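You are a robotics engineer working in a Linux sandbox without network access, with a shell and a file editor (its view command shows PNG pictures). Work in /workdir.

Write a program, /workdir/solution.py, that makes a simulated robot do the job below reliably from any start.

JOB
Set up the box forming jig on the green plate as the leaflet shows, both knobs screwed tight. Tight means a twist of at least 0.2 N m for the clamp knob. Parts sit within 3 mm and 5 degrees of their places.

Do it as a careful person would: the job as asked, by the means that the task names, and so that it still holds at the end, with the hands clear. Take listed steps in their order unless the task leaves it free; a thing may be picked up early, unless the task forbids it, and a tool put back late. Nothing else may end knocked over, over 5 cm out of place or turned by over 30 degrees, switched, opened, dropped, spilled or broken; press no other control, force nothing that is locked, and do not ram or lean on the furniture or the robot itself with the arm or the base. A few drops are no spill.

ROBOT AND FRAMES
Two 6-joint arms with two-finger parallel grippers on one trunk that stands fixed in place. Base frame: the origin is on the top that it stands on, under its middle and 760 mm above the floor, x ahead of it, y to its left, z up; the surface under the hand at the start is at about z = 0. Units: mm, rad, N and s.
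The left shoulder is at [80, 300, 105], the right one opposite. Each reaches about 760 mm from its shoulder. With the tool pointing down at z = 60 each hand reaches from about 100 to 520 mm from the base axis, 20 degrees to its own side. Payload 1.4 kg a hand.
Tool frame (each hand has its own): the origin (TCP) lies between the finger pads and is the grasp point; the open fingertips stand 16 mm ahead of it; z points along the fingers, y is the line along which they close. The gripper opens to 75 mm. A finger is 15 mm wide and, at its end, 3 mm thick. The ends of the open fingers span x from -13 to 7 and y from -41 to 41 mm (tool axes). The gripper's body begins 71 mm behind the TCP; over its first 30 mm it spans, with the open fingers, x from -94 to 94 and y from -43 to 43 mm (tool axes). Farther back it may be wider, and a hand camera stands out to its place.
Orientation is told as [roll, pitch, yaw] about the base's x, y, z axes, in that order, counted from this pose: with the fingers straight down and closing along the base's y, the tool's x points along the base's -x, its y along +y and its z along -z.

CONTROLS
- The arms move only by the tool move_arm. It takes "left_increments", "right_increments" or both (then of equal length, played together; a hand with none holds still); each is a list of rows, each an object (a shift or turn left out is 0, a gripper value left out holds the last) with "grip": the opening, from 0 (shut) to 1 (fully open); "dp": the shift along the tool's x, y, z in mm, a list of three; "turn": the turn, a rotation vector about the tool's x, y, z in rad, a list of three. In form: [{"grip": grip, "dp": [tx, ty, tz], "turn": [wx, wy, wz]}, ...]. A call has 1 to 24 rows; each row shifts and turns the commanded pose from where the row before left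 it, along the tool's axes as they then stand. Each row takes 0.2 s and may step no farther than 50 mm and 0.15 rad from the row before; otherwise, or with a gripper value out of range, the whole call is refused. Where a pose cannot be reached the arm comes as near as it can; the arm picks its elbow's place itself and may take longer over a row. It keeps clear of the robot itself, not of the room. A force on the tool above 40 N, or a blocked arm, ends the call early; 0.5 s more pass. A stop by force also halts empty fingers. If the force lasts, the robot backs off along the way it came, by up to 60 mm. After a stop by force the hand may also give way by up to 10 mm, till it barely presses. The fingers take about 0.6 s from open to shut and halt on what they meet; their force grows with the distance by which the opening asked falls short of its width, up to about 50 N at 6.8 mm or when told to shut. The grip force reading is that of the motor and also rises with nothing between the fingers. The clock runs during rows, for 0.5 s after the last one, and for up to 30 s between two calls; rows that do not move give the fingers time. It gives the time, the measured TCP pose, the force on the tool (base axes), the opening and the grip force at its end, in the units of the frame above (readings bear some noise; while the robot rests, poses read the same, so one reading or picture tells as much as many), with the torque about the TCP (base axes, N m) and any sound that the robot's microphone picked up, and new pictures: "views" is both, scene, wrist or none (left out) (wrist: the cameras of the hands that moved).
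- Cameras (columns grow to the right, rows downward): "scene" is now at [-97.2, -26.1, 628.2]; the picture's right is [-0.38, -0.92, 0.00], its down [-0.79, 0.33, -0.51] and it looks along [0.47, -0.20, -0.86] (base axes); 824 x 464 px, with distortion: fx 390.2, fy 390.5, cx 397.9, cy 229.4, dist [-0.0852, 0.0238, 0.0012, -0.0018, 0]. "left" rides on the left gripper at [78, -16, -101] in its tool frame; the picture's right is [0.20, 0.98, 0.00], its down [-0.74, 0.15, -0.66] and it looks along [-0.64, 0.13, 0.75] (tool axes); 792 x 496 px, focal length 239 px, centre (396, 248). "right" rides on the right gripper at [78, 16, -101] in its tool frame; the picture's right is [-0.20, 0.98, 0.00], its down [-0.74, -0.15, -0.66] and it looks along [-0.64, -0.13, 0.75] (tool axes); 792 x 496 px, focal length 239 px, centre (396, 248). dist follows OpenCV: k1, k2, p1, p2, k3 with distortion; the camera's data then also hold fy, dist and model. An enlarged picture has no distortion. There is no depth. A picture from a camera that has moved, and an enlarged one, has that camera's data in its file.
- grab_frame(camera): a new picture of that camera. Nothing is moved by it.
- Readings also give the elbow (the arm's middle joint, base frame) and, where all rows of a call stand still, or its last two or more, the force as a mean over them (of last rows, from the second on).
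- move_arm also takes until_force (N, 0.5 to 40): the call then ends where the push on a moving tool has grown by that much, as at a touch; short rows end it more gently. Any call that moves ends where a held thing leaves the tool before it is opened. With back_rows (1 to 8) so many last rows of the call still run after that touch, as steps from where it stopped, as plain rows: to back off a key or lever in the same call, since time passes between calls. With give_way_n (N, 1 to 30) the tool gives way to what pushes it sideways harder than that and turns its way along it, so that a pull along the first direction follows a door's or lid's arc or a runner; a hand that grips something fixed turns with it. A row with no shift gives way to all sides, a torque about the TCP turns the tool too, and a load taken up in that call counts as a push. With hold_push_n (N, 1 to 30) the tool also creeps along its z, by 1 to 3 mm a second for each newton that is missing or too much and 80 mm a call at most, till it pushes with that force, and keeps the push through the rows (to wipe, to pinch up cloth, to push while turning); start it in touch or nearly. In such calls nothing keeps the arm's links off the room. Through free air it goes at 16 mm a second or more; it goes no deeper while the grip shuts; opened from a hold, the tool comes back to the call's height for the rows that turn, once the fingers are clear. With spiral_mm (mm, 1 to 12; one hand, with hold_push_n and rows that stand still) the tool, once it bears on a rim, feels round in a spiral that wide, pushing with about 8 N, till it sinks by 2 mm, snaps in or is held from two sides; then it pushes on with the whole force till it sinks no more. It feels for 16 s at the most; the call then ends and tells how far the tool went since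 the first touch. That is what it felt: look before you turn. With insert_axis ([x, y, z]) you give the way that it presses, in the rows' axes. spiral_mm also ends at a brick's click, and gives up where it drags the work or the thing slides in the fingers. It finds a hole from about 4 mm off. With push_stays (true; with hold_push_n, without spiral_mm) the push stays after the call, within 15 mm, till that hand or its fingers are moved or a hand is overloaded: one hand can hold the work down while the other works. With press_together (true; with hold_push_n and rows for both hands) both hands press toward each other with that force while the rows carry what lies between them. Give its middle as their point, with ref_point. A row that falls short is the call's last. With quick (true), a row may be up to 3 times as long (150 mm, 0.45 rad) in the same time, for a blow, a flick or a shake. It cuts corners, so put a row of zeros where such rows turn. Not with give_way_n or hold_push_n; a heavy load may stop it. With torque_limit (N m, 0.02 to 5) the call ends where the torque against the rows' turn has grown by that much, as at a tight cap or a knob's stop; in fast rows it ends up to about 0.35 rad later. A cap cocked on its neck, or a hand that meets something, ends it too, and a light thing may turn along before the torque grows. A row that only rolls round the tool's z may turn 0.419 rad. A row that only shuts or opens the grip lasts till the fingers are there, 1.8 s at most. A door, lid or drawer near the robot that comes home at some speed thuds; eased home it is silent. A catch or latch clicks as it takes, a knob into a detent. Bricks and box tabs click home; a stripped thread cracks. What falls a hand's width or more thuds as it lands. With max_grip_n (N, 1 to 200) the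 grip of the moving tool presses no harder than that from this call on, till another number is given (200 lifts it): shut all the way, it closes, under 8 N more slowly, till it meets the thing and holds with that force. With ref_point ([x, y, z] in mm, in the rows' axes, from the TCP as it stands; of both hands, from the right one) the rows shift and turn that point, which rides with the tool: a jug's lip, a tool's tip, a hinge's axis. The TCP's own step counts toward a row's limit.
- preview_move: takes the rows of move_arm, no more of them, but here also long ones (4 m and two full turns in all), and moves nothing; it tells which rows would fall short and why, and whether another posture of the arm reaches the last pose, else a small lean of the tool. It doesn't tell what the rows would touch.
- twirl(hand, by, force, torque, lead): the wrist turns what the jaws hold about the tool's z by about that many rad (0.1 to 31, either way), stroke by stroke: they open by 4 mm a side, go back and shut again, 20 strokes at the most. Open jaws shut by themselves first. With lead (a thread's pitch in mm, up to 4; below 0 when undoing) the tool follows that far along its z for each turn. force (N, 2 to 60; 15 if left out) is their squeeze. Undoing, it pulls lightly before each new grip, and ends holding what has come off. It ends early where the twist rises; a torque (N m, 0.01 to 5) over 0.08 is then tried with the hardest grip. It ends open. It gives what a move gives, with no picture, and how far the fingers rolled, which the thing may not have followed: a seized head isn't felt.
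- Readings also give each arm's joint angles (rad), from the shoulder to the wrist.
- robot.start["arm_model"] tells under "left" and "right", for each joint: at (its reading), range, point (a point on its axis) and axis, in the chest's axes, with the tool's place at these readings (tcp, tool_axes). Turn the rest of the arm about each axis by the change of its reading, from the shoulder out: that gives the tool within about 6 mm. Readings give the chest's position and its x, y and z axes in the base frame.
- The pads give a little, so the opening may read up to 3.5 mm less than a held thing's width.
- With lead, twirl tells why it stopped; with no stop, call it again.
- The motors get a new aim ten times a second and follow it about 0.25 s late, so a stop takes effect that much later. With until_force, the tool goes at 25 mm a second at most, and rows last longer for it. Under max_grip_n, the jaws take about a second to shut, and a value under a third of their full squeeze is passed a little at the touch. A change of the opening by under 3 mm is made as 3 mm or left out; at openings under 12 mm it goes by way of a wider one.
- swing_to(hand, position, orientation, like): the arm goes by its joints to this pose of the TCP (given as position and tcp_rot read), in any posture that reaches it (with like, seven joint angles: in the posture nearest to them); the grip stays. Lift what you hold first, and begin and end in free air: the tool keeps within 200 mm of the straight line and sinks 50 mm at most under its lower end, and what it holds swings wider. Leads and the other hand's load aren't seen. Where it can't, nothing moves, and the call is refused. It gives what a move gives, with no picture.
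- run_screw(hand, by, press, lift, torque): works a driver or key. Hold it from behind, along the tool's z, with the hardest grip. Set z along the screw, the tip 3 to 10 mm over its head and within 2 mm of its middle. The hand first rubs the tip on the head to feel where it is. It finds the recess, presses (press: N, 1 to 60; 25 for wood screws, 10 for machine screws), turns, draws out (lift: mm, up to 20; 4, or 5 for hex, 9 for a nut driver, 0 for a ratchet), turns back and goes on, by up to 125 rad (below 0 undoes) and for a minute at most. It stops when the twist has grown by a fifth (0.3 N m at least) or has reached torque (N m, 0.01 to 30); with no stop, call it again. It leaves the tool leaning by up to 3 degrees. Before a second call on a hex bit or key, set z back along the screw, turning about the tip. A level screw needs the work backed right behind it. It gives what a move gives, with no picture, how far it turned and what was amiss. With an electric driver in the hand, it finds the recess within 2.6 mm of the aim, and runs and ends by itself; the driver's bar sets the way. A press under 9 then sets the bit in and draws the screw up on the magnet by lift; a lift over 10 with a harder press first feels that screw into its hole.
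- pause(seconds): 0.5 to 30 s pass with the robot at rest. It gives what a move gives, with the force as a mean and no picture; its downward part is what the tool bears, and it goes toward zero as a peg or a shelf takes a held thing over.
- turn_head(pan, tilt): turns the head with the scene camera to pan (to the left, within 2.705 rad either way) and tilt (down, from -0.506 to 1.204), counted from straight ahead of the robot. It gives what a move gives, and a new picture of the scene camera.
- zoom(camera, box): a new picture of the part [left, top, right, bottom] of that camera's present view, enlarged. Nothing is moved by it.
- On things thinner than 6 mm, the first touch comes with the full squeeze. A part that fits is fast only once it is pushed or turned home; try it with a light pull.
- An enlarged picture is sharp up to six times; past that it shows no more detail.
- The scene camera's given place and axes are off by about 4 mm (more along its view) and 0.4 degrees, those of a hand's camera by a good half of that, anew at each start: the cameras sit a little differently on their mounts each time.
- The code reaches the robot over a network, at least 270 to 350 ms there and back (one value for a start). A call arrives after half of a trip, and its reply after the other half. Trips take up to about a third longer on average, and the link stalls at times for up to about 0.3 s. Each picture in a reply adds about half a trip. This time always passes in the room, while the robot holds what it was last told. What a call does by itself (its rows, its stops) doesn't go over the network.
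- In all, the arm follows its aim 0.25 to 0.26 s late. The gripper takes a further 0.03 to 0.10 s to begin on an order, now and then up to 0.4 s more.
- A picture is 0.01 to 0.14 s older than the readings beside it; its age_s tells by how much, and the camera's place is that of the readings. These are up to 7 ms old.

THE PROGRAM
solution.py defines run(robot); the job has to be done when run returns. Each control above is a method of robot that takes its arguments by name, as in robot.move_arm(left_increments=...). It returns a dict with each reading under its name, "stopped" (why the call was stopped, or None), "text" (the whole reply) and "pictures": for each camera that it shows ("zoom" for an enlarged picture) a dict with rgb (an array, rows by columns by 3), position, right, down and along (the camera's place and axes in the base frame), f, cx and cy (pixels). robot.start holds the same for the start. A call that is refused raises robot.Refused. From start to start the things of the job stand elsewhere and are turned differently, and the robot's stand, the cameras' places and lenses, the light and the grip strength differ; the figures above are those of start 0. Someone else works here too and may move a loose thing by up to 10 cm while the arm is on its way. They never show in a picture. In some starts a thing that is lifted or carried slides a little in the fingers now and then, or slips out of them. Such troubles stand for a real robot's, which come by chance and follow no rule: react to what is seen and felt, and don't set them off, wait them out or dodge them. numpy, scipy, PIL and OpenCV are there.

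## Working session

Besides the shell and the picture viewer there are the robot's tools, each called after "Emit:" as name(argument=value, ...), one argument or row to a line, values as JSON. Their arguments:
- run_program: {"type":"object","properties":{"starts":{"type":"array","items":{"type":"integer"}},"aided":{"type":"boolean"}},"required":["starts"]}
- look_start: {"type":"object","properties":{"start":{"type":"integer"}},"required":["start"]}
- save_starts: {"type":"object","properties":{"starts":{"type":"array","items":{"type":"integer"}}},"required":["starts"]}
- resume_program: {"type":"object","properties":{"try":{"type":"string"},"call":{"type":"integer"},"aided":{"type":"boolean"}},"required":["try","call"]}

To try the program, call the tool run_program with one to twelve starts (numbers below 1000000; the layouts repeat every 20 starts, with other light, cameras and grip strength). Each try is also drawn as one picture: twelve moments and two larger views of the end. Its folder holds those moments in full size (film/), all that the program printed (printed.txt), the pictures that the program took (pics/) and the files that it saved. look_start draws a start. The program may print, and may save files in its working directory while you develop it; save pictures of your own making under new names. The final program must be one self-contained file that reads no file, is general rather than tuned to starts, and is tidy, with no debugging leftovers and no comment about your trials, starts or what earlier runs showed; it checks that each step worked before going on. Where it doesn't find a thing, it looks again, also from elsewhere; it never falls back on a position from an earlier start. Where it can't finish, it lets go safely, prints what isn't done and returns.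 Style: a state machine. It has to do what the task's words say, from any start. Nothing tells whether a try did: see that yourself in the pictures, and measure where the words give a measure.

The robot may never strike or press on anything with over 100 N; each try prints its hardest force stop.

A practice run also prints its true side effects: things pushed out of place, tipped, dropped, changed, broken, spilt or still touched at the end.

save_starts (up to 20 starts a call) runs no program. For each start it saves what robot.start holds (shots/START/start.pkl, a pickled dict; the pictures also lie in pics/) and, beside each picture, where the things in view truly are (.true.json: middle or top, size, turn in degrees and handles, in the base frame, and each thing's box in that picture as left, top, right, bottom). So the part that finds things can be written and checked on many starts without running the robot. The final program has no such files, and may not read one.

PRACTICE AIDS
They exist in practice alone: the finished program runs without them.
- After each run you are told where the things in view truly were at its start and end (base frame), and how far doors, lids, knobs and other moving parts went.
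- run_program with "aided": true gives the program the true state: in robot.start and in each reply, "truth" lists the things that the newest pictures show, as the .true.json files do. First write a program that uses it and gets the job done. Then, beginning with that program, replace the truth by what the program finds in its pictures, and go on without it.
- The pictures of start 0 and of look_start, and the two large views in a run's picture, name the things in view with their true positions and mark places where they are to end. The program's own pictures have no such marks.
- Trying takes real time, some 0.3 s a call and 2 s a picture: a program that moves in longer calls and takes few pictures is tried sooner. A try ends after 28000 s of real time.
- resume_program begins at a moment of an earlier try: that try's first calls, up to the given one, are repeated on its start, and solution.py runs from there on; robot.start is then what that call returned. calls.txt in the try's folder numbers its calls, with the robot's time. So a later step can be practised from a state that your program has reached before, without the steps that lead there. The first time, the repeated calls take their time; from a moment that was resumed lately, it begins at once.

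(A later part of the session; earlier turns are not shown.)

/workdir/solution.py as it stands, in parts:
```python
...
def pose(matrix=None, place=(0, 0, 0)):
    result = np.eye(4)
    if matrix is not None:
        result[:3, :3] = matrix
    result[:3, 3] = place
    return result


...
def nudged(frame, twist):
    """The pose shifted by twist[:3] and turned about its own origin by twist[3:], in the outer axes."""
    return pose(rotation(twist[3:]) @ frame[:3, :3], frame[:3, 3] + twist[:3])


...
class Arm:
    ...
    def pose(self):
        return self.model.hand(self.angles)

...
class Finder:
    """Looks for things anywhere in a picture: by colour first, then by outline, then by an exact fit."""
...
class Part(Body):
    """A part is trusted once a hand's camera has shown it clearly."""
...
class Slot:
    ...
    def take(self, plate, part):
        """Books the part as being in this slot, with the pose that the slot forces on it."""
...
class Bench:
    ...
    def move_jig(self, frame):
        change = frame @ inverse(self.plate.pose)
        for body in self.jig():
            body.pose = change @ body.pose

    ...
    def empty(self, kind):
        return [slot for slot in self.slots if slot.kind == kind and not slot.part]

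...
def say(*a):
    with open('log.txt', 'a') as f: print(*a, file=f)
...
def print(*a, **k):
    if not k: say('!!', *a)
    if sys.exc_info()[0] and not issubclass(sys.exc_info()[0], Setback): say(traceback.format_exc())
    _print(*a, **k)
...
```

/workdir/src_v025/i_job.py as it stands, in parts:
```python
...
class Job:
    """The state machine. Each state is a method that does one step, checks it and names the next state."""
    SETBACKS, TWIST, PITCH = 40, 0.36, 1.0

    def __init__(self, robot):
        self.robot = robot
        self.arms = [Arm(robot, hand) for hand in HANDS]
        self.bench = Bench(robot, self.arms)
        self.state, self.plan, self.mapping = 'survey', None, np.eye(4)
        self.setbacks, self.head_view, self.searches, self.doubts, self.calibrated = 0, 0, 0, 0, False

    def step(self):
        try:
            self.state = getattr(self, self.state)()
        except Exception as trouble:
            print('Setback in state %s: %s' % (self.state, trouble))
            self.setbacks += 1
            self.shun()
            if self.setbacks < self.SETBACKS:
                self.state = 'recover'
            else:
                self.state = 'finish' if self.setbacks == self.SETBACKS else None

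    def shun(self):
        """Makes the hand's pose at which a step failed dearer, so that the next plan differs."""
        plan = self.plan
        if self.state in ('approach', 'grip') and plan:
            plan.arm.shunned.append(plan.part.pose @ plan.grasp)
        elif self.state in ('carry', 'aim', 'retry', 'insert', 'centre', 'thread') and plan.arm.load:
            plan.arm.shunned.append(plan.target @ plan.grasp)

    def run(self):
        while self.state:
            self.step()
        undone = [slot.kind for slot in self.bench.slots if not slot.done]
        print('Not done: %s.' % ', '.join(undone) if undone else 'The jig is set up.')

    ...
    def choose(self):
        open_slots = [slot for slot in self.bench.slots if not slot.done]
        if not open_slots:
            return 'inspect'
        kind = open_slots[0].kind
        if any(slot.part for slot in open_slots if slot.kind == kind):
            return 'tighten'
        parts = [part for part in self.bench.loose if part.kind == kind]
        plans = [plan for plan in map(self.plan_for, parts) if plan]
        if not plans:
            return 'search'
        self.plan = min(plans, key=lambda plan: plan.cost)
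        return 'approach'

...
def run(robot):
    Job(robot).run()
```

```bash
cd /workdir && python3 - <<'E'
def sub(p,a,b):
    s=open(p).read(); assert s.count(a)==1,(p,a,s.count(a)); open(p,'w').write(s.replace(a,b))
p='src/i_job.py'
sub(p,'''            if self.setbacks < self.SETBACKS:
                self.state = 'recover'
            else:
                self.state = 'finish' if self.setbacks == self.SETBACKS else None
''','''            if self.state == 'finish':
                self.state = None
            else:
                self.state = 'recover' if self.setbacks < self.SETBACKS + 3 else 'finish'
''')
sub(p,'''            return 'inspect'
        kind = open_slots[0].kind
''','''            return 'inspect'
        if self.setbacks >= self.SETBACKS:
            return 'finish'
        kind = open_slots[0].kind
''')
sub(p,"SETBACKS, TWIST, PITCH = 40,","SETBACKS, TWIST, PITCH = 36,")
sub(p,"('carry', 'aim', 'retry', 'insert', 'centre', 'thread') and plan.arm.load","('carry', 'aim', 'retry', 'insert', 'centre', 'thread') and plan.arm.load")
E
cat > dev/faults.py <<'E'


def experiment(job):
    """Practice only: forces faults, to try the rare paths."""
    for mode in range(100):
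        try: os.mkdir('/workdir/out/mode%d' % mode); break
        except FileExistsError: pass
    name = ['blind stick', 'bias fence', 'bias knob forever', 'plate shift', 'bias former', 'bias stick', 'skip block', 'bias block'][mode % 8]
    print('FAULT', name)
    if name == 'blind stick':
        find = Finder.find
        Finder.find = lambda s, kind, *a: [] if kind == 'stick' else find(s, kind, *a)
        search = Job.search
        def search2(s): s.searches = max(s.searches, 5); return search(s)
        Job.search = search2
    if name.startswith('bias'):
        goal = Job.goal
        if 'forever' in name: Job.SETBACKS = 2
        def goal2(s, h):
            on = s.plan.slot and s.plan.part.kind == name.split()[1] and ('forever' in name or not getattr(s, 'failed', 0))
            return pose(None, np.array([5.0, 6.0, 0]) * bool(on)) @ goal(s, h)
        Job.goal = goal2
        recover = Job.recover
        def recover2(s):
            if s.plan and s.plan.part.kind == name.split()[1]: s.failed = 1
            return recover(s)
        Job.recover = recover2
    if name in ('plate shift', 'skip block'):
        choose = Job.choose; todo = [1]
        def choose2(s):
            b = s.bench
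            if sum(x.done for x in b.slots) == 3 and todo and todo.pop():
                say('!! INJECTED', name)
                if name == 'plate shift': b.move_jig(nudged(b.plate.pose, np.array([25, 50, 0, 0, 0, 0.2])))
                else:
                    part = next(p for p in b.loose if p.kind == 'block'); b.empty('block')[0].take(b.plate, Part('block', part.pose)); b.loose.remove(part); b.fixed.append(part); s.hidden = part
            return choose(s)
        Job.choose = choose2
        survey = Job.survey
        def survey2(s):
            s.bench.fixed = s.bench.fixed[:2]
            return survey(s)
        Job.survey = survey2
        inspect = Job.inspect
        def inspect2(s):
            s.bench.fixed = s.bench.fixed[:2]
            return inspect(s)
        Job.inspect = inspect2
    job.run()
E
rm -rf out/mode*; ./build.sh "" "" faults; python3 -c "import ast;ast.parse(open('solution.py').read())"
```

```text
(no output)
```

Emit:
run_program(
  starts=[121,125,126,127,128,129,132,136],
)

```text
start 121: the program ran to its end; ended at 1237 s after 731 calls; force stops 0; side effects: none; picture: runs/026_start121/film.png
truly, at the start (base frame, mm): jig plate middle [290.0, -55.0, 19.0], turned -90.0 degrees; corner block middle [187.0, 241.0, 23.0], turned -76.0 degrees; corner block middle [194.0, 126.0, 23.0], turned -121.0 degrees; corner block middle [293.0, 248.0, 23.0], turned 175.0 degrees; corner block middle [286.0, 149.0, 23.0], turned -90.0 degrees; side fence middle [344.0, 185.0, 20.0], turned -90.0 degrees; side fence middle [397.0, 185.0, 20.0], turned -90.0 degrees; former block middle [362.0, -360.0, 34.0], turned 116.0 degrees; creasing stick middle [213.0, -347.0, 59.0], turned -90.0 degrees; clamp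 knob middle [213.0, -241.0, 19.0], turned -90.0 degrees; clamp knob middle [242.0, -289.0, 19.0], turned 123.0 degrees; front wall middle [392.0, 358.0, 20.0], turned to 13.0 degrees (shut 90.0, open 0.0); far front hook tab middle [405.0, 350.0, 12.0], turned to -0.0 degrees (shut 90.0, open 0.0); far front hook tab middle [476.0, 292.0, 26.0], turned to 20.0 degrees (shut 90.0, open 0.0); near lid corner tab middle [393.0, 349.0, 3.0], turned to 0.0 degrees (shut 90.0, open 0.0); near lid corner tab middle [384.0, 345.0, 2.0], turned to 0.0 degrees (shut 90.0, open 0.0)
truly, at the end (base frame, mm): jig plate middle [291.0, -54.0, 19.0], turned -90.0 degrees; corner block middle [342.0, -141.0, 23.0], turned -90.0 degrees; corner block middle [342.0, 33.0, 23.0], turned 0.0 degrees; corner block middle [238.0, 33.0, 23.0], turned 90.0 degrees; corner block middle [238.0, -141.0, 23.0], turned -178.0 degrees; side fence middle [220.0, -55.0, 20.0], turned -90.0 degrees; side fence middle [362.0, -54.0, 20.0], turned -90.0 degrees; former block middle [291.0, -54.0, 33.0], turned -90.0 degrees; creasing stick middle [291.0, -177.0, 59.0], turned 42.0 degrees; clamp knob middle [220.0, -54.0, 42.0], turned 53.0 degrees; clamp knob middle [362.0, -54.0, 43.0], turned 177.0 degrees; far lid corner tab middle [251.0, 525.0, 1.0], turned to 0.0 degrees (shut 90.0, open 0.0); far lid corner tab middle [269.0, 531.0, 4.0], turned to 0.0 degrees (shut 90.0, open 0.0); near front hook tab middle [266.0, 516.0, 13.0], turned to -0.0 degrees (shut 90.0, open 0.0); far lid corner tab middle [280.0, 541.0, 5.0], turned to 0.0 degrees (shut 90.0, open 0.0); far lid corner tab middle [256.0, 509.0, 2.0], turned to -0.0 degrees (shut 90.0, open 0.0)
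truly, parts that move: front wall turns from 90 (shut) to 0 (open) degrees: 13 at the start, 13 to 13 on the way, 13 at the end; far front hook tab turns from 90 (shut) to 0 (open) degrees: -0 at the start, -0 to -0 on the way, -0 at the end; far front hook tab turns from 90 (shut) to 0 (open) degrees: 20 at the start, 20 to 20 on the way, 20 at the end; near lid corner tab turns from 90 (shut) to 0 (open) degrees: 0 at the start, 0 to 0 on the way, 0 at the end; near lid corner tab turns from 90 (shut) to 0 (open) degrees: 0 at the start, 0 to 0 on the way, 0 at the end; far lid side flap turns from 90 (shut) to 0 (open) degrees: 88.7 at the start, 88.7 to 88.7 on the way, 88.7 at the end; near lid side flap turns from 90 (shut) to 0 (open) degrees: 88.7 at the start, 88.7 to 88.7 on the way, 88.7 at the end; far lid corner tab turns from 90 (shut) to 0 (open) degrees: 0 at the start, 0 to 0 on the way, 0 at the end
FAULT bias block
Setback in state retry: the block does not go in
Setback in state aim: the knob does not lie in the hand as it should
Setback in state aim: the knob does not lie in the hand as it should
The jig is set up.

start 125: the program ran to its end; ended at 1086 s after 593 calls; force stops 0; side effects: none; picture: runs/026_start125/film.png
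truly, at the start (base frame, mm): jig plate middle [290.0, -105.0, 19.0], turned -90.0 degrees; corner block middle [192.0, 169.0, 23.0], turned -7.0 degrees; corner block middle [220.0, 99.0, 23.0], turned -90.0 degrees; corner block middle [286.0, 171.0, 23.0], turned 0.0 degrees; corner block middle [286.0, 99.0, 23.0], turned -90.0 degrees; side fence middle [344.0, 135.0, 20.0], turned -90.0 degrees; side fence middle [397.0, 135.0, 20.0], turned -90.0 degrees; former block middle [331.0, -320.0, 33.0], turned 0.0 degrees; clamp knob middle [213.0, -291.0, 19.0], turned -90.0 degrees; clamp knob middle [270.0, -407.0, 19.0], turned 128.0 degrees; front wall middle [392.0, 308.0, 20.0], turned to 13.0 degrees (shut 90.0, open 0.0); far front hook tab middle [405.0, 300.0, 12.0], turned to -0.0 degrees (shut 90.0, open 0.0); near lid corner tab middle [387.0, 310.0, 4.0], turned to 0.0 degrees (shut 90.0, open 0.0); near lid corner tab middle [393.0, 299.0, 3.0], turned to 0.0 degrees (shut 90.0, open 0.0); near lid corner tab middle [384.0, 295.0, 2.0], turned to 0.0 degrees (shut 90.0, open 0.0); front wall middle [372.0, 362.0, 14.0], turned to -0.0 degrees (shut 90.0, open 0.0)
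truly, at the end (base frame, mm): jig plate middle [290.0, -105.0, 19.0], turned -90.0 degrees; corner block middle [342.0, -18.0, 23.0], turned 1.0 degrees; corner block middle [238.0, -191.0, 23.0], turned -180.0 degrees; corner block middle [238.0, -18.0, 23.0], turned 90.0 degrees; corner block middle [343.0, -192.0, 23.0], turned -90.0 degrees; side fence middle [219.0, -106.0, 20.0], turned -90.0 degrees; side fence middle [362.0, -106.0, 20.0], turned -90.0 degrees; former block middle [290.0, -104.0, 33.0], turned 90.0 degrees; creasing stick middle [210.0, -391.0, 59.0], turned -95.0 degrees; clamp knob middle [361.0, -105.0, 42.0], turned 39.0 degrees; clamp knob middle [219.0, -105.0, 42.0], turned 5.0 degrees; yellow t-shirt middle [78.0, 644.0, 32.0], its own corners (two of the hem, then the upper outer ends) [[-1.0, 639.0, 1.0], [71.0, 649.0, 1.0], [127.0, 546.0, 1.0], [23.0, 721.0, 1.0]], the middle of its top edge [161.0, 622.0, 5.0], 20% lying open; far lid corner tab middle [251.0, 475.0, 1.0], turned to 0.0 degrees (shut 90.0, open 0.0); far lid corner tab middle [280.0, 491.0, 5.0], turned to 0.0 degrees (shut 90.0, open 0.0); far lid corner tab middle [269.0, 481.0, 4.0], turned to 0.0 degrees (shut 90.0, open 0.0); near front hook tab middle [266.0, 466.0, 13.0], turned to -0.0 degrees (shut 90.0, open 0.0)
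truly, parts that move: front wall turns from 90 (shut) to 0 (open) degrees: 13 at the start, 13 to 13 on the way, 13 at the end; far front hook tab turns from 90 (shut) to 0 (open) degrees: -0 at the start, -0 to 20 on the way, 20 at the end; near lid corner tab turns from 90 (shut) to 0 (open) degrees: 0 at the start, 0 to 0 on the way, 0 at the end; near lid corner tab turns from 90 (shut) to 0 (open) degrees: 0 at the start, 0 to 0 on the way, 0 at the end; near lid corner tab turns from 90 (shut) to 0 (open) degrees: 0 at the start, 0 to 0 on the way, 0 at the end; front wall turns from 90 (shut) to 0 (open) degrees: -0 at the start, -0 to -0 on the way, -0 at the end; near lid side flap turns from 90 (shut) to 0 (open) degrees: 88.7 at the start, 22 to 88.7 on the way, 88.7 at the end; far lid side flap turns from 90 (shut) to 0 (open) degrees: 88.7 at the start, -0 to 88.7 on the way, 88.7 at the end
FAULT blind stick
Not done: stick.

start 126: the program ran to its end; ended at 1009 s after 559 calls; force stops 0; side effects: none; picture: runs/026_start126/film.png
truly, at the start (base frame, mm): jig plate middle [290.0, -105.0, 19.0], turned -90.0 degrees; corner block middle [214.0, 201.0, 23.0], turned -4.0 degrees; corner block middle [190.0, 86.0, 23.0], turned -63.0 degrees; corner block middle [286.0, 171.0, 23.0], turned 0.0 degrees; corner block middle [286.0, 99.0, 23.0], turned -90.0 degrees; side fence middle [344.0, 135.0, 20.0], turned -90.0 degrees; side fence middle [397.0, 135.0, 20.0], turned -90.0 degrees; former block middle [401.0, -401.0, 34.0], turned -168.0 degrees; clamp knob middle [213.0, -291.0, 19.0], turned -90.0 degrees; clamp knob middle [213.0, -343.0, 19.0], turned -90.0 degrees; front wall middle [392.0, 308.0, 20.0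], turned to 13.0 degrees (shut 90.0, open 0.0); far front hook tab middle [405.0, 300.0, 12.0], turned to -0.0 degrees (shut 90.0, open 0.0); near lid corner tab middle [387.0, 310.0, 4.0], turned to 0.0 degrees (shut 90.0, open 0.0); near lid corner tab middle [393.0, 299.0, 3.0], turned to 0.0 degrees (shut 90.0, open 0.0); near lid corner tab middle [384.0, 295.0, 2.0], turned to 0.0 degrees (shut 90.0, open 0.0); front wall middle [372.0, 362.0, 14.0], turned to -0.0 degrees (shut 90.0, open 0.0)
truly, at the end (base frame, mm): jig plate middle [290.0, -105.0, 19.0], turned -90.0 degrees; corner block middle [341.0, -18.0, 23.0], turned 0.0 degrees; corner block middle [342.0, -192.0, 23.0], turned -90.0 degrees; corner block middle [238.0, -18.0, 23.0], turned 90.0 degrees; corner block middle [238.0, -191.0, 23.0], turned -179.0 degrees; side fence middle [219.0, -105.0, 20.0], turned -90.0 degrees; side fence middle [361.0, -105.0, 20.0], turned -90.0 degrees; former block middle [289.0, -105.0, 33.0], turned -90.0 degrees; creasing stick middle [291.0, -227.0, 59.0], turned -124.0 degrees; clamp knob middle [219.0, -105.0, 42.0], turned 54.0 degrees; clamp knob middle [361.0, -105.0, 42.0], turned -66.0 degrees; yellow t-shirt middle [78.0, 644.0, 32.0], its own corners (two of the hem, then the upper outer ends) [[-1.0, 639.0, 1.0], [71.0, 649.0, 1.0], [127.0, 546.0, 1.0], [23.0, 721.0, 1.0]], the middle of its top edge [161.0, 622.0, 5.0], 20% lying open; charging plug middle [158.0, -487.0, 4.0], turned -154.0 degrees; far lid corner tab middle [251.0, 475.0, 1.0], turned to 0.0 degrees (shut 90.0, open 0.0); far lid corner tab middle [280.0, 491.0, 5.0], turned to 0.0 degrees (shut 90.0, open 0.0); far lid corner tab middle [269.0, 481.0, 4.0], turned to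 0.0 degrees (shut 90.0, open 0.0)
truly, parts that move: front wall turns from 90 (shut) to 0 (open) degrees: 13 at the start, 13 to 13 on the way, 13 at the end; far front hook tab turns from 90 (shut) to 0 (open) degrees: -0 at the start, -0 to 20 on the way, 20 at the end; near lid corner tab turns from 90 (shut) to 0 (open) degrees: 0 at the start, 0 to 0 on the way, 0 at the end; near lid corner tab turns from 90 (shut) to 0 (open) degrees: 0 at the start, 0 to 0 on the way, 0 at the end; near lid corner tab turns from 90 (shut) to 0 (open) degrees: 0 at the start, 0 to 0 on the way, 0 at the end; front wall turns from 90 (shut) to 0 (open) degrees: -0 at the start, -0 to -0 on the way, -0 at the end; near lid side flap turns from 90 (shut) to 0 (open) degrees: 88.7 at the start, 88.7 to 88.7 on the way, 88.7 at the end; far lid side flap turns from 90 (shut) to 0 (open) degrees: 88.7 at the start, -0 to 88.7 on the way, 88.7 at the end
FAULT plate shift
Setback in state aim: the plate is not where it was
Setback in state release: a block is not seen in its place
The jig is set up.

start 127: the program ran to its end; ended at 1043 s after 599 calls; force stops 0; side effects: none; picture: runs/026_start127/film.png
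truly, at the start (base frame, mm): jig plate middle [290.0, -155.0, 19.0], turned -90.0 degrees; corner block middle [220.0, 121.0, 23.0], turned -90.0 degrees; corner block middle [195.0, 44.0, 23.0], turned -114.0 degrees; corner block middle [291.0, 143.0, 23.0], turned -177.0 degrees; corner block middle [286.0, 49.0, 23.0], turned -90.0 degrees; side fence middle [344.0, 85.0, 20.0], turned -90.0 degrees; side fence middle [397.0, 85.0, 20.0], turned -90.0 degrees; former block middle [383.0, -455.0, 34.0], turned 119.0 degrees; creasing stick middle [213.0, -447.0, 59.0], turned -90.0 degrees; clamp knob middle [261.0, -381.0, 19.0], turned -176.0 degrees; clamp knob middle [213.0, -393.0, 19.0], turned -90.0 degrees; front wall middle [392.0, 258.0, 20.0], turned to 13.0 degrees (shut 90.0, open 0.0); front wall middle [372.0, 312.0, 14.0], turned to -0.0 degrees (shut 90.0, open 0.0); box blank middle [442.0, 318.0, 16.0], turned -130.0 degrees; near lid corner tab middle [393.0, 249.0, 3.0], turned to 0.0 degrees (shut 90.0, open 0.0); near front hook tab middle [314.0, 328.0, 30.0], turned to 36.0 degrees (shut 90.0, open 0.0)
truly, at the end (base frame, mm): jig plate middle [290.0, -155.0, 19.0], turned -90.0 degrees; corner block middle [238.0, -242.0, 23.0], turned -179.0 degrees; corner block middle [343.0, -242.0, 23.0], turned -90.0 degrees; corner block middle [238.0, -69.0, 23.0], turned 90.0 degrees; corner block middle [342.0, -67.0, 23.0], turned 0.0 degrees; side fence middle [219.0, -156.0, 20.0], turned -90.0 degrees; side fence middle [361.0, -155.0, 20.0], turned -90.0 degrees; former block middle [290.0, -154.0, 33.0], turned -90.0 degrees; creasing stick middle [291.0, -278.0, 59.0], turned -70.0 degrees; clamp knob middle [219.0, -155.0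, 42.0], turned -84.0 degrees; clamp knob middle [361.0, -155.0, 42.0], turned -69.0 degrees; yellow t-shirt middle [78.0, 594.0, 32.0], its own corners (two of the hem, then the upper outer ends) [[-1.0, 589.0, 1.0], [71.0, 599.0, 1.0], [127.0, 496.0, 1.0], [23.0, 671.0, 1.0]], the middle of its top edge [161.0, 572.0, 5.0], 20% lying open; far lid corner tab middle [251.0, 425.0, 1.0], turned to 0.0 degrees (shut 90.0, open 0.0); far lid corner tab middle [280.0, 441.0, 5.0], turned to 0.0 degrees (shut 90.0, open 0.0); far lid corner tab middle [269.0, 431.0, 4.0], turned to 0.0 degrees (shut 90.0, open 0.0); near end wall middle [321.0, 469.0, 14.0], turned to -0.0 degrees (shut 90.0, open 0.0)
truly, parts that move: front wall turns from 90 (shut) to 0 (open) degrees: 13 at the start, 13 to 13 on the way, 13 at the end; front wall turns from 90 (shut) to 0 (open) degrees: -0 at the start, -0 to -0 on the way, -0 at the end; near lid corner tab turns from 90 (shut) to 0 (open) degrees: 0 at the start, 0 to 89.2 on the way, 89.2 at the end; near front hook tab turns from 90 (shut) to 0 (open) degrees: 36 at the start, 36 to 36 on the way, 36 at the end; far lid corner tab turns from 90 (shut) to 0 (open) degrees: 0 at the start, 0 to 0 on the way, 0 at the end; near end wall turns from 90 (shut) to 0 (open) degrees: -0 at the start, -0 to -0 on the way, -0 at the end; far lid corner tab turns from 90 (shut) to 0 (open) degrees: 0 at the start, 0 to 0 on the way, 0 at the end; far lid corner tab turns from 90 (shut) to 0 (open) degrees: 0 at the start, 0 to 0 on the way, 0 at the end
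FAULT bias stick
Setback in state retry: the stick does not go in
The jig is set up.

start 128: the program ran to its end; ended at 958 s after 541 calls; force stops 0; side effects: none; picture: runs/026_start128/film.png
truly, at the start (base frame, mm): jig plate middle [290.0, -205.0, 19.0], turned -90.0 degrees; corner block middle [182.0, 74.0, 21.0], turned -100.0 degrees; corner block middle [220.0, -1.0, 23.0], turned -90.0 degrees; corner block middle [286.0, 71.0, 23.0], turned 0.0 degrees; corner block middle [286.0, -1.0, 23.0], turned -90.0 degrees; side fence middle [344.0, 35.0, 20.0], turned -90.0 degrees; side fence middle [397.0, 35.0, 20.0], turned -90.0 degrees; former block middle [396.0, -452.0, 33.0], turned -147.0 degrees; creasing stick middle [213.0, -497.0, 59.0], turned -90.0 degrees; clamp knob middle [213.0, -391.0, 19.0], turned -90.0 degrees; clamp knob middle [213.0, -443.0, 19.0], turned -90.0 degrees; near end wall middle [358.0, 338.0, 29.0], turned to 32.0 degrees (shut 90.0, open 0.0); box blank middle [427.0, 319.0, 15.0], turned -134.0 degrees; box blank middle [394.0, 332.0, 14.0], turned -140.0 degrees; front wall middle [372.0, 262.0, 14.0], turned to -0.0 degrees (shut 90.0, open 0.0); box blank middle [442.0, 268.0, 16.0], turned -130.0 degrees
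truly, at the end (base frame, mm): jig plate middle [290.0, -205.0, 19.0], turned -90.0 degrees; corner block middle [238.0, -118.0, 23.0], turned 90.0 degrees; corner block middle [342.0, -118.0, 23.0], turned 0.0 degrees; corner block middle [238.0, -292.0, 23.0], turned -180.0 degrees; corner block middle [342.0, -292.0, 23.0], turned -90.0 degrees; side fence middle [220.0, -204.0, 20.0], turned -90.0 degrees; side fence middle [361.0, -205.0, 20.0], turned 90.0 degrees; former block middle [290.0, -205.0, 33.0], turned 90.0 degrees; creasing stick middle [291.0, -328.0, 59.0], turned 49.0 degrees; clamp knob middle [219.0, -205.0, 42.0], turned 21.0 degrees; clamp knob middle [361.0, -205.0, 42.0], turned -48.0 degrees; yellow t-shirt middle [78.0, 544.0, 32.0], its own corners (two of the hem, then the upper outer ends) [[-1.0, 539.0, 1.0], [71.0, 549.0, 1.0], [127.0, 446.0, 1.0], [23.0, 621.0, 1.0]], the middle of its top edge [161.0, 522.0, 5.0], 20% lying open; mobile phone middle [361.0, -578.0, 5.0], turned -93.0 degrees; jig former board middle [310.0, -445.0, 14.0], turned -90.0 degrees; near end wall middle [321.0, 419.0, 14.0], turned to -0.0 degrees (shut 90.0, open 0.0); far lid corner tab middle [280.0, 391.0, 5.0], turned to 0.0 degrees (shut 90.0, open 0.0)
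truly, parts that move: near end wall turns from 90 (shut) to 0 (open) degrees: 32 at the start, -0 to 32 on the way, -0 at the end; front wall turns from 90 (shut) to 0 (open) degrees: -0 at the start, -0 to 13 on the way, 13 at the end; far lid corner tab turns from 90 (shut) to 0 (open) degrees: 0 at the start, 0 to 0 on the way, 0 at the end; far front hook tab turns from 90 (shut) to 0 (open) degrees: 20 at the start, 20 to 20 on the way, 20 at the end; near lid corner tab turns from 90 (shut) to 0 (open) degrees: 0 at the start, 0 to 0 on the way, 0 at the end; near lid corner tab turns from 90 (shut) to 0 (open) degrees: 0 at the start, 0 to 0 on the way, 0 at the end; near lid corner tab turns from 90 (shut) to 0 (open) degrees: 0 at the start, 0 to 0 on the way, 0 at the end; far back hook tab turns from 90 (shut) to 0 (open) degrees: 0 at the start, 0 to 0 on the way, 0 at the end
FAULT bias fence
Setback in state retry: the fence does not go in
The jig is set up.

start 129: the program ran to its end; ended at 964 s after 507 calls; force stops 0; side effects: none; picture: runs/026_start129/film.png
truly, at the start (base frame, mm): jig plate middle [290.0, -105.0, 19.0], turned -90.0 degrees; corner block middle [225.0, 192.0, 23.0], turned 85.0 degrees; corner block middle [196.0, 82.0, 23.0], turned -55.0 degrees; corner block middle [286.0, 171.0, 23.0], turned 0.0 degrees; corner block middle [279.0, 105.0, 23.0], turned -128.0 degrees; side fence middle [344.0, 135.0, 20.0], turned -90.0 degrees; side fence middle [397.0, 135.0, 20.0], turned -90.0 degrees; former block middle [382.0, -353.0, 34.0], turned -153.0 degrees; clamp knob middle [213.0, -291.0, 19.0], turned -90.0 degrees; clamp knob middle [213.0, -343.0, 19.0], turned -90.0 degrees;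 front wall middle [392.0, 308.0, 20.0], turned to 13.0 degrees (shut 90.0, open 0.0); far front hook tab middle [405.0, 300.0, 12.0], turned to -0.0 degrees (shut 90.0, open 0.0); near lid corner tab middle [387.0, 310.0, 4.0], turned to 0.0 degrees (shut 90.0, open 0.0); near lid corner tab middle [393.0, 299.0, 3.0], turned to 0.0 degrees (shut 90.0, open 0.0); near lid corner tab middle [384.0, 295.0, 2.0], turned to 0.0 degrees (shut 90.0, open 0.0); front wall middle [372.0, 362.0, 14.0], turned to -0.0 degrees (shut 90.0, open 0.0)
truly, at the end (base frame, mm): jig plate middle [290.0, -105.0, 19.0], turned -90.0 degrees; corner block middle [238.0, -17.0, 23.0], turned 90.0 degrees; corner block middle [342.0, -192.0, 23.0], turned -90.0 degrees; corner block middle [342.0, -19.0, 23.0], turned 0.0 degrees; corner block middle [237.0, -192.0, 23.0], turned -180.0 degrees; side fence middle [219.0, -105.0, 20.0], turned -90.0 degrees; side fence middle [361.0, -106.0, 20.0], turned -90.0 degrees; former block middle [289.0, -105.0, 33.0], turned -90.0 degrees; creasing stick middle [291.0, -229.0, 59.0], turned -22.0 degrees; clamp knob middle [219.0, -105.0, 42.0], turned -116.0 degrees; clamp knob middle [361.0, -105.0, 42.0], turned -23.0 degrees; yellow t-shirt middle [78.0, 644.0, 32.0], its own corners (two of the hem, then the upper outer ends) [[-1.0, 639.0, 1.0], [71.0, 649.0, 1.0], [127.0, 546.0, 1.0], [23.0, 721.0, 1.0]], the middle of its top edge [161.0, 622.0, 5.0], 20% lying open; charging plug middle [158.0, -487.0, 4.0], turned -154.0 degrees; far lid corner tab middle [251.0, 475.0, 1.0], turned to 0.0 degrees (shut 90.0, open 0.0); far lid corner tab middle [269.0, 481.0, 4.0], turned to 0.0 degrees (shut 90.0, open 0.0); far lid corner tab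 middle [280.0, 491.0, 5.0], turned to 0.0 degrees (shut 90.0, open 0.0)
truly, parts that move: front wall turns from 90 (shut) to 0 (open) degrees: 13 at the start, 13 to 13 on the way, 13 at the end; far front hook tab turns from 90 (shut) to 0 (open) degrees: -0 at the start, -0 to 20 on the way, 20 at the end; near lid corner tab turns from 90 (shut) to 0 (open) degrees: 0 at the start, 0 to 0 on the way, 0 at the end; near lid corner tab turns from 90 (shut) to 0 (open) degrees: 0 at the start, 0 to 0 on the way, 0 at the end; near lid corner tab turns from 90 (shut) to 0 (open) degrees: 0 at the start, 0 to 0 on the way, 0 at the end; front wall turns from 90 (shut) to 0 (open) degrees: -0 at the start, -0 to -0 on the way, -0 at the end; near lid side flap turns from 90 (shut) to 0 (open) degrees: 88.7 at the start, 88.7 to 88.7 on the way, 88.7 at the end; far lid side flap turns from 90 (shut) to 0 (open) degrees: 88.7 at the start, 88.7 to 88.7 on the way, 88.7 at the end
FAULT skip block
Setback in state release: a block is not seen in its place
The jig is set up.

start 132: the program ran to its end; ended at 1117 s after 649 calls; force stops 0; side effects: none; picture: runs/026_start132/film.png
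truly, at the start (base frame, mm): jig plate middle [290.0, -155.0, 19.0], turned -90.0 degrees; corner block middle [220.0, 121.0, 23.0], turned -90.0 degrees; corner block middle [220.0, 49.0, 23.0], turned -90.0 degrees; corner block middle [286.0, 121.0, 23.0], turned 0.0 degrees; corner block middle [286.0, 49.0, 23.0], turned -90.0 degrees; side fence middle [344.0, 85.0, 20.0], turned -90.0 degrees; side fence middle [397.0, 85.0, 20.0], turned -90.0 degrees; former block middle [397.0, -461.0, 34.0], turned 149.0 degrees; creasing stick middle [213.0, -447.0, 59.0], turned -90.0 degrees; clamp knob middle [213.0, -341.0, 19.0], turned -90.0 degrees; front wall middle [392.0, 258.0, 20.0], turned to 13.0 degrees (shut 90.0, open 0.0); front wall middle [372.0, 312.0, 14.0], turned to -0.0 degrees (shut 90.0, open 0.0); box blank middle [442.0, 318.0, 16.0], turned -130.0 degrees; near lid corner tab middle [393.0, 249.0, 3.0], turned to 0.0 degrees (shut 90.0, open 0.0); near front hook tab middle [314.0, 328.0, 30.0], turned to 36.0 degrees (shut 90.0, open 0.0); near lid corner tab middle [384.0, 245.0, 2.0], turned to 0.0 degrees (shut 90.0, open 0.0)
truly, at the end (base frame, mm): jig plate middle [290.0, -155.0, 19.0], turned -90.0 degrees; corner block middle [342.0, -68.0, 23.0], turned 0.0 degrees; corner block middle [342.0, -241.0, 23.0], turned -90.0 degrees; corner block middle [238.0, -67.0, 23.0], turned 90.0 degrees; corner block middle [238.0, -242.0, 23.0], turned 180.0 degrees; side fence middle [218.0, -155.0, 20.0], turned -90.0 degrees; side fence middle [362.0, -155.0, 20.0], turned -90.0 degrees; former block middle [289.0, -155.0, 33.0], turned -90.0 degrees; creasing stick middle [291.0, -277.0, 59.0], turned -51.0 degrees; clamp knob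 middle [219.0, -155.0, 42.0], turned -40.0 degrees; clamp knob middle [361.0, -155.0, 42.0], turned -63.0 degrees; yellow t-shirt middle [78.0, 594.0, 32.0], its own corners (two of the hem, then the upper outer ends) [[-1.0, 589.0, 1.0], [71.0, 599.0, 1.0], [127.0, 496.0, 1.0], [23.0, 671.0, 1.0]], the middle of its top edge [161.0, 572.0, 5.0], 20% lying open; far lid corner tab middle [251.0, 425.0, 1.0], turned to 0.0 degrees (shut 90.0, open 0.0); far lid corner tab middle [280.0, 441.0, 5.0], turned to 0.0 degrees (shut 90.0, open 0.0); far lid corner tab middle [269.0, 431.0, 4.0], turned to 0.0 degrees (shut 90.0, open 0.0); mobile phone middle [361.0, -528.0, 5.0], turned -93.0 degrees
truly, parts that move: front wall turns from 90 (shut) to 0 (open) degrees: 13 at the start, 13 to 13 on the way, 13 at the end; front wall turns from 90 (shut) to 0 (open) degrees: -0 at the start, -0 to -0 on the way, -0 at the end; near lid corner tab turns from 90 (shut) to 0 (open) degrees: 0 at the start, 0 to 0 on the way, 0 at the end; near front hook tab turns from 90 (shut) to 0 (open) degrees: 36 at the start, -0 to 36 on the way, -0 at the end; near lid corner tab turns from 90 (shut) to 0 (open) degrees: 0 at the start, 0 to 0 on the way, 0 at the end; far lid side flap turns from 90 (shut) to 0 (open) degrees: 88.7 at the start, 88.7 to 88.7 on the way, 88.7 at the end; box lid turns from 0 (shut) to 150 (open) degrees: 2.5 at the start, 2.5 to 2.5 on the way, 2.5 at the end; far lid corner tab turns from 90 (shut) to 0 (open) degrees: 0 at the start, 0 to 0 on the way, 0 at the end
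FAULT bias former
Setback in state aim: stopped in row 1 (right hand): the arm was blocked; the commanded pose is now the measured one
The jig is set up.

start 136: the program ran to its end; ended at 672 s after 469 calls; force stops 0; side effects: none; picture: runs/026_start136/film.png
truly, at the start (base frame, mm): jig plate middle [290.0, -155.0, 19.0], turned -90.0 degrees; corner block middle [210.0, 154.0, 23.0], turned -141.0 degrees; corner block middle [217.0, 47.0, 23.0], turned -90.0 degrees; corner block middle [283.0, 119.0, 23.0], turned 0.0 degrees; corner block middle [283.0, 47.0, 23.0], turned -90.0 degrees; side fence middle [341.0, 83.0, 20.0], turned -90.0 degrees; side fence middle [394.0, 84.0, 20.0], turned -90.0 degrees; former block middle [333.0, -395.0, 33.0], turned 0.0 degrees; creasing stick middle [213.0, -447.0, 59.0], turned -90.0 degrees; clamp knob middle [213.0, -341.0, 19.0], turned -90.0 degrees; front wall middle [392.0, 258.0, 20.0], turned to 13.0 degrees (shut 90.0, open 0.0); front wall middle [372.0, 312.0, 14.0], turned to -0.0 degrees (shut 90.0, open 0.0); box blank middle [442.0, 318.0, 16.0], turned -130.0 degrees; far front hook tab middle [405.0, 250.0, 12.0], turned to -0.0 degrees (shut 90.0, open 0.0); near lid corner tab middle [387.0, 260.0, 4.0], turned to 0.0 degrees (shut 90.0, open 0.0); near lid corner tab middle [393.0, 249.0, 3.0], turned to 0.0 degrees (shut 90.0, open 0.0)
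truly, at the end (base frame, mm): jig plate middle [290.0, -155.0, 19.0], turned -90.0 degrees; corner block middle [238.0, -69.0, 23.0], turned 90.0 degrees; corner block middle [342.0, -242.0, 23.0], turned -90.0 degrees; corner block middle [238.0, -243.0, 23.0], turned 180.0 degrees; corner block middle [341.0, -68.0, 23.0], turned 0.0 degrees; side fence middle [220.0, -154.0, 20.0], turned -90.0 degrees; side fence middle [362.0, -156.0, 20.0], turned -90.0 degrees; former block middle [333.0, -395.0, 33.0], turned 0.0 degrees; creasing stick middle [213.0, -447.0, 59.0], turned -90.0 degrees; clamp knob middle [210.0, -341.0, 19.0], turned -91.0 degrees; clamp knob middle [213.0, -393.0, 19.0], turned -90.0 degrees; yellow t-shirt middle [78.0, 594.0, 32.0], its own corners (two of the hem, then the upper outer ends) [[-1.0, 589.0, 1.0], [71.0, 599.0, 1.0], [127.0, 496.0, 1.0], [23.0, 671.0, 1.0]], the middle of its top edge [161.0, 572.0, 5.0], 20% lying open; far lid corner tab middle [251.0, 425.0, 1.0], turned to 0.0 degrees (shut 90.0, open 0.0); far lid corner tab middle [280.0, 441.0, 5.0], turned to 0.0 degrees (shut 90.0, open 0.0); far lid corner tab middle [269.0, 431.0, 4.0], turned to 0.0 degrees (shut 90.0, open 0.0); near end wall middle [321.0, 469.0, 14.0], turned to -0.0 degrees (shut 90.0, open 0.0)
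truly, parts that move: front wall turns from 90 (shut) to 0 (open) degrees: 13 at the start, 13 to 13 on the way, 13 at the end; front wall turns from 90 (shut) to 0 (open) degrees: -0 at the start, -0 to -0 on the way, -0 at the end; far front hook tab turns from 90 (shut) to 0 (open) degrees: -0 at the start, -0 to 20 on the way, 20 at the end; near lid corner tab turns from 90 (shut) to 0 (open) degrees: 0 at the start, 0 to 0 on the way, 0 at the end; near lid corner tab turns from 90 (shut) to 0 (open) degrees: 0 at the start, 0 to 0 on the way, 0 at the end; far lid side flap turns from 90 (shut) to 0 (open) degrees: 88.7 at the start, 88.7 to 88.7 on the way, 88.7 at the end; box lid turns from 0 (shut) to 150 (open) degrees: 2.5 at the start, 2.5 to 2.5 on the way, 2.5 at the end; far lid corner tab turns from 90 (shut) to 0 (open) degrees: 0 at the start, 0 to 0 on the way, 0 at the end
FAULT bias knob forever
Setback in state retry: the knob does not go in
Setback in state retry: the knob does not go in
Not done: knob, knob, former, stick.
```

```bash
cd /workdir; ls; ls runs | tail -20; cat build.sh; wc -l src/*; grep -n '!!' runs/026_start121/log.txt
```

```text
build.sh
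dev
log.txt
out
pics
runs
shots
solution.py
src
src_v018
src_v021
src_v023
src_v024
src_v025
start0
024_start108
024_start111
024_start112
024_start114
025_start120
025_start122
025_start123
025_start124
025_start130
025_start131
025_start133
025_start137
026_start121
026_start125
026_start126
026_start127
026_start128
026_start129
026_start132
026_start136
#!/bin/bash
# build.sh [run call [experiment]]   |   build.sh final
cd /workdir
if [ "$1" = final ]; then cat src/[a-z]_*.py > solution.py; exit; fi
{ cat src/[a-z]_*.py dev/dev.py
  if [ -n "$2" ]; then echo "RESUME = ('$1', $2)"; else echo "RESUME = None"; fi
  if [ -n "$3" ]; then echo "EXPERIMENT = True"; cat dev/$3.py; else echo "EXPERIMENT = False"; fi
} > solution.py
   118 src/a_geom.py
   295 src/b_shapes.py
   335 src/c_fit.py
   117 src/d_arm.py
   177 src/e_motion.py
   208 src/f_find.py
   142 src/g_plan.py
   338 src/h_bench.py
   368 src/i_job.py
  2098 total
1:!! FAULT bias block
55:!! Setback in state retry: the block does not go in
176:!! Setback in state aim: the knob does not lie in the hand as it should
224:!! Setback in state aim: the knob does not lie in the hand as it should
306:!! The jig is set up.
```

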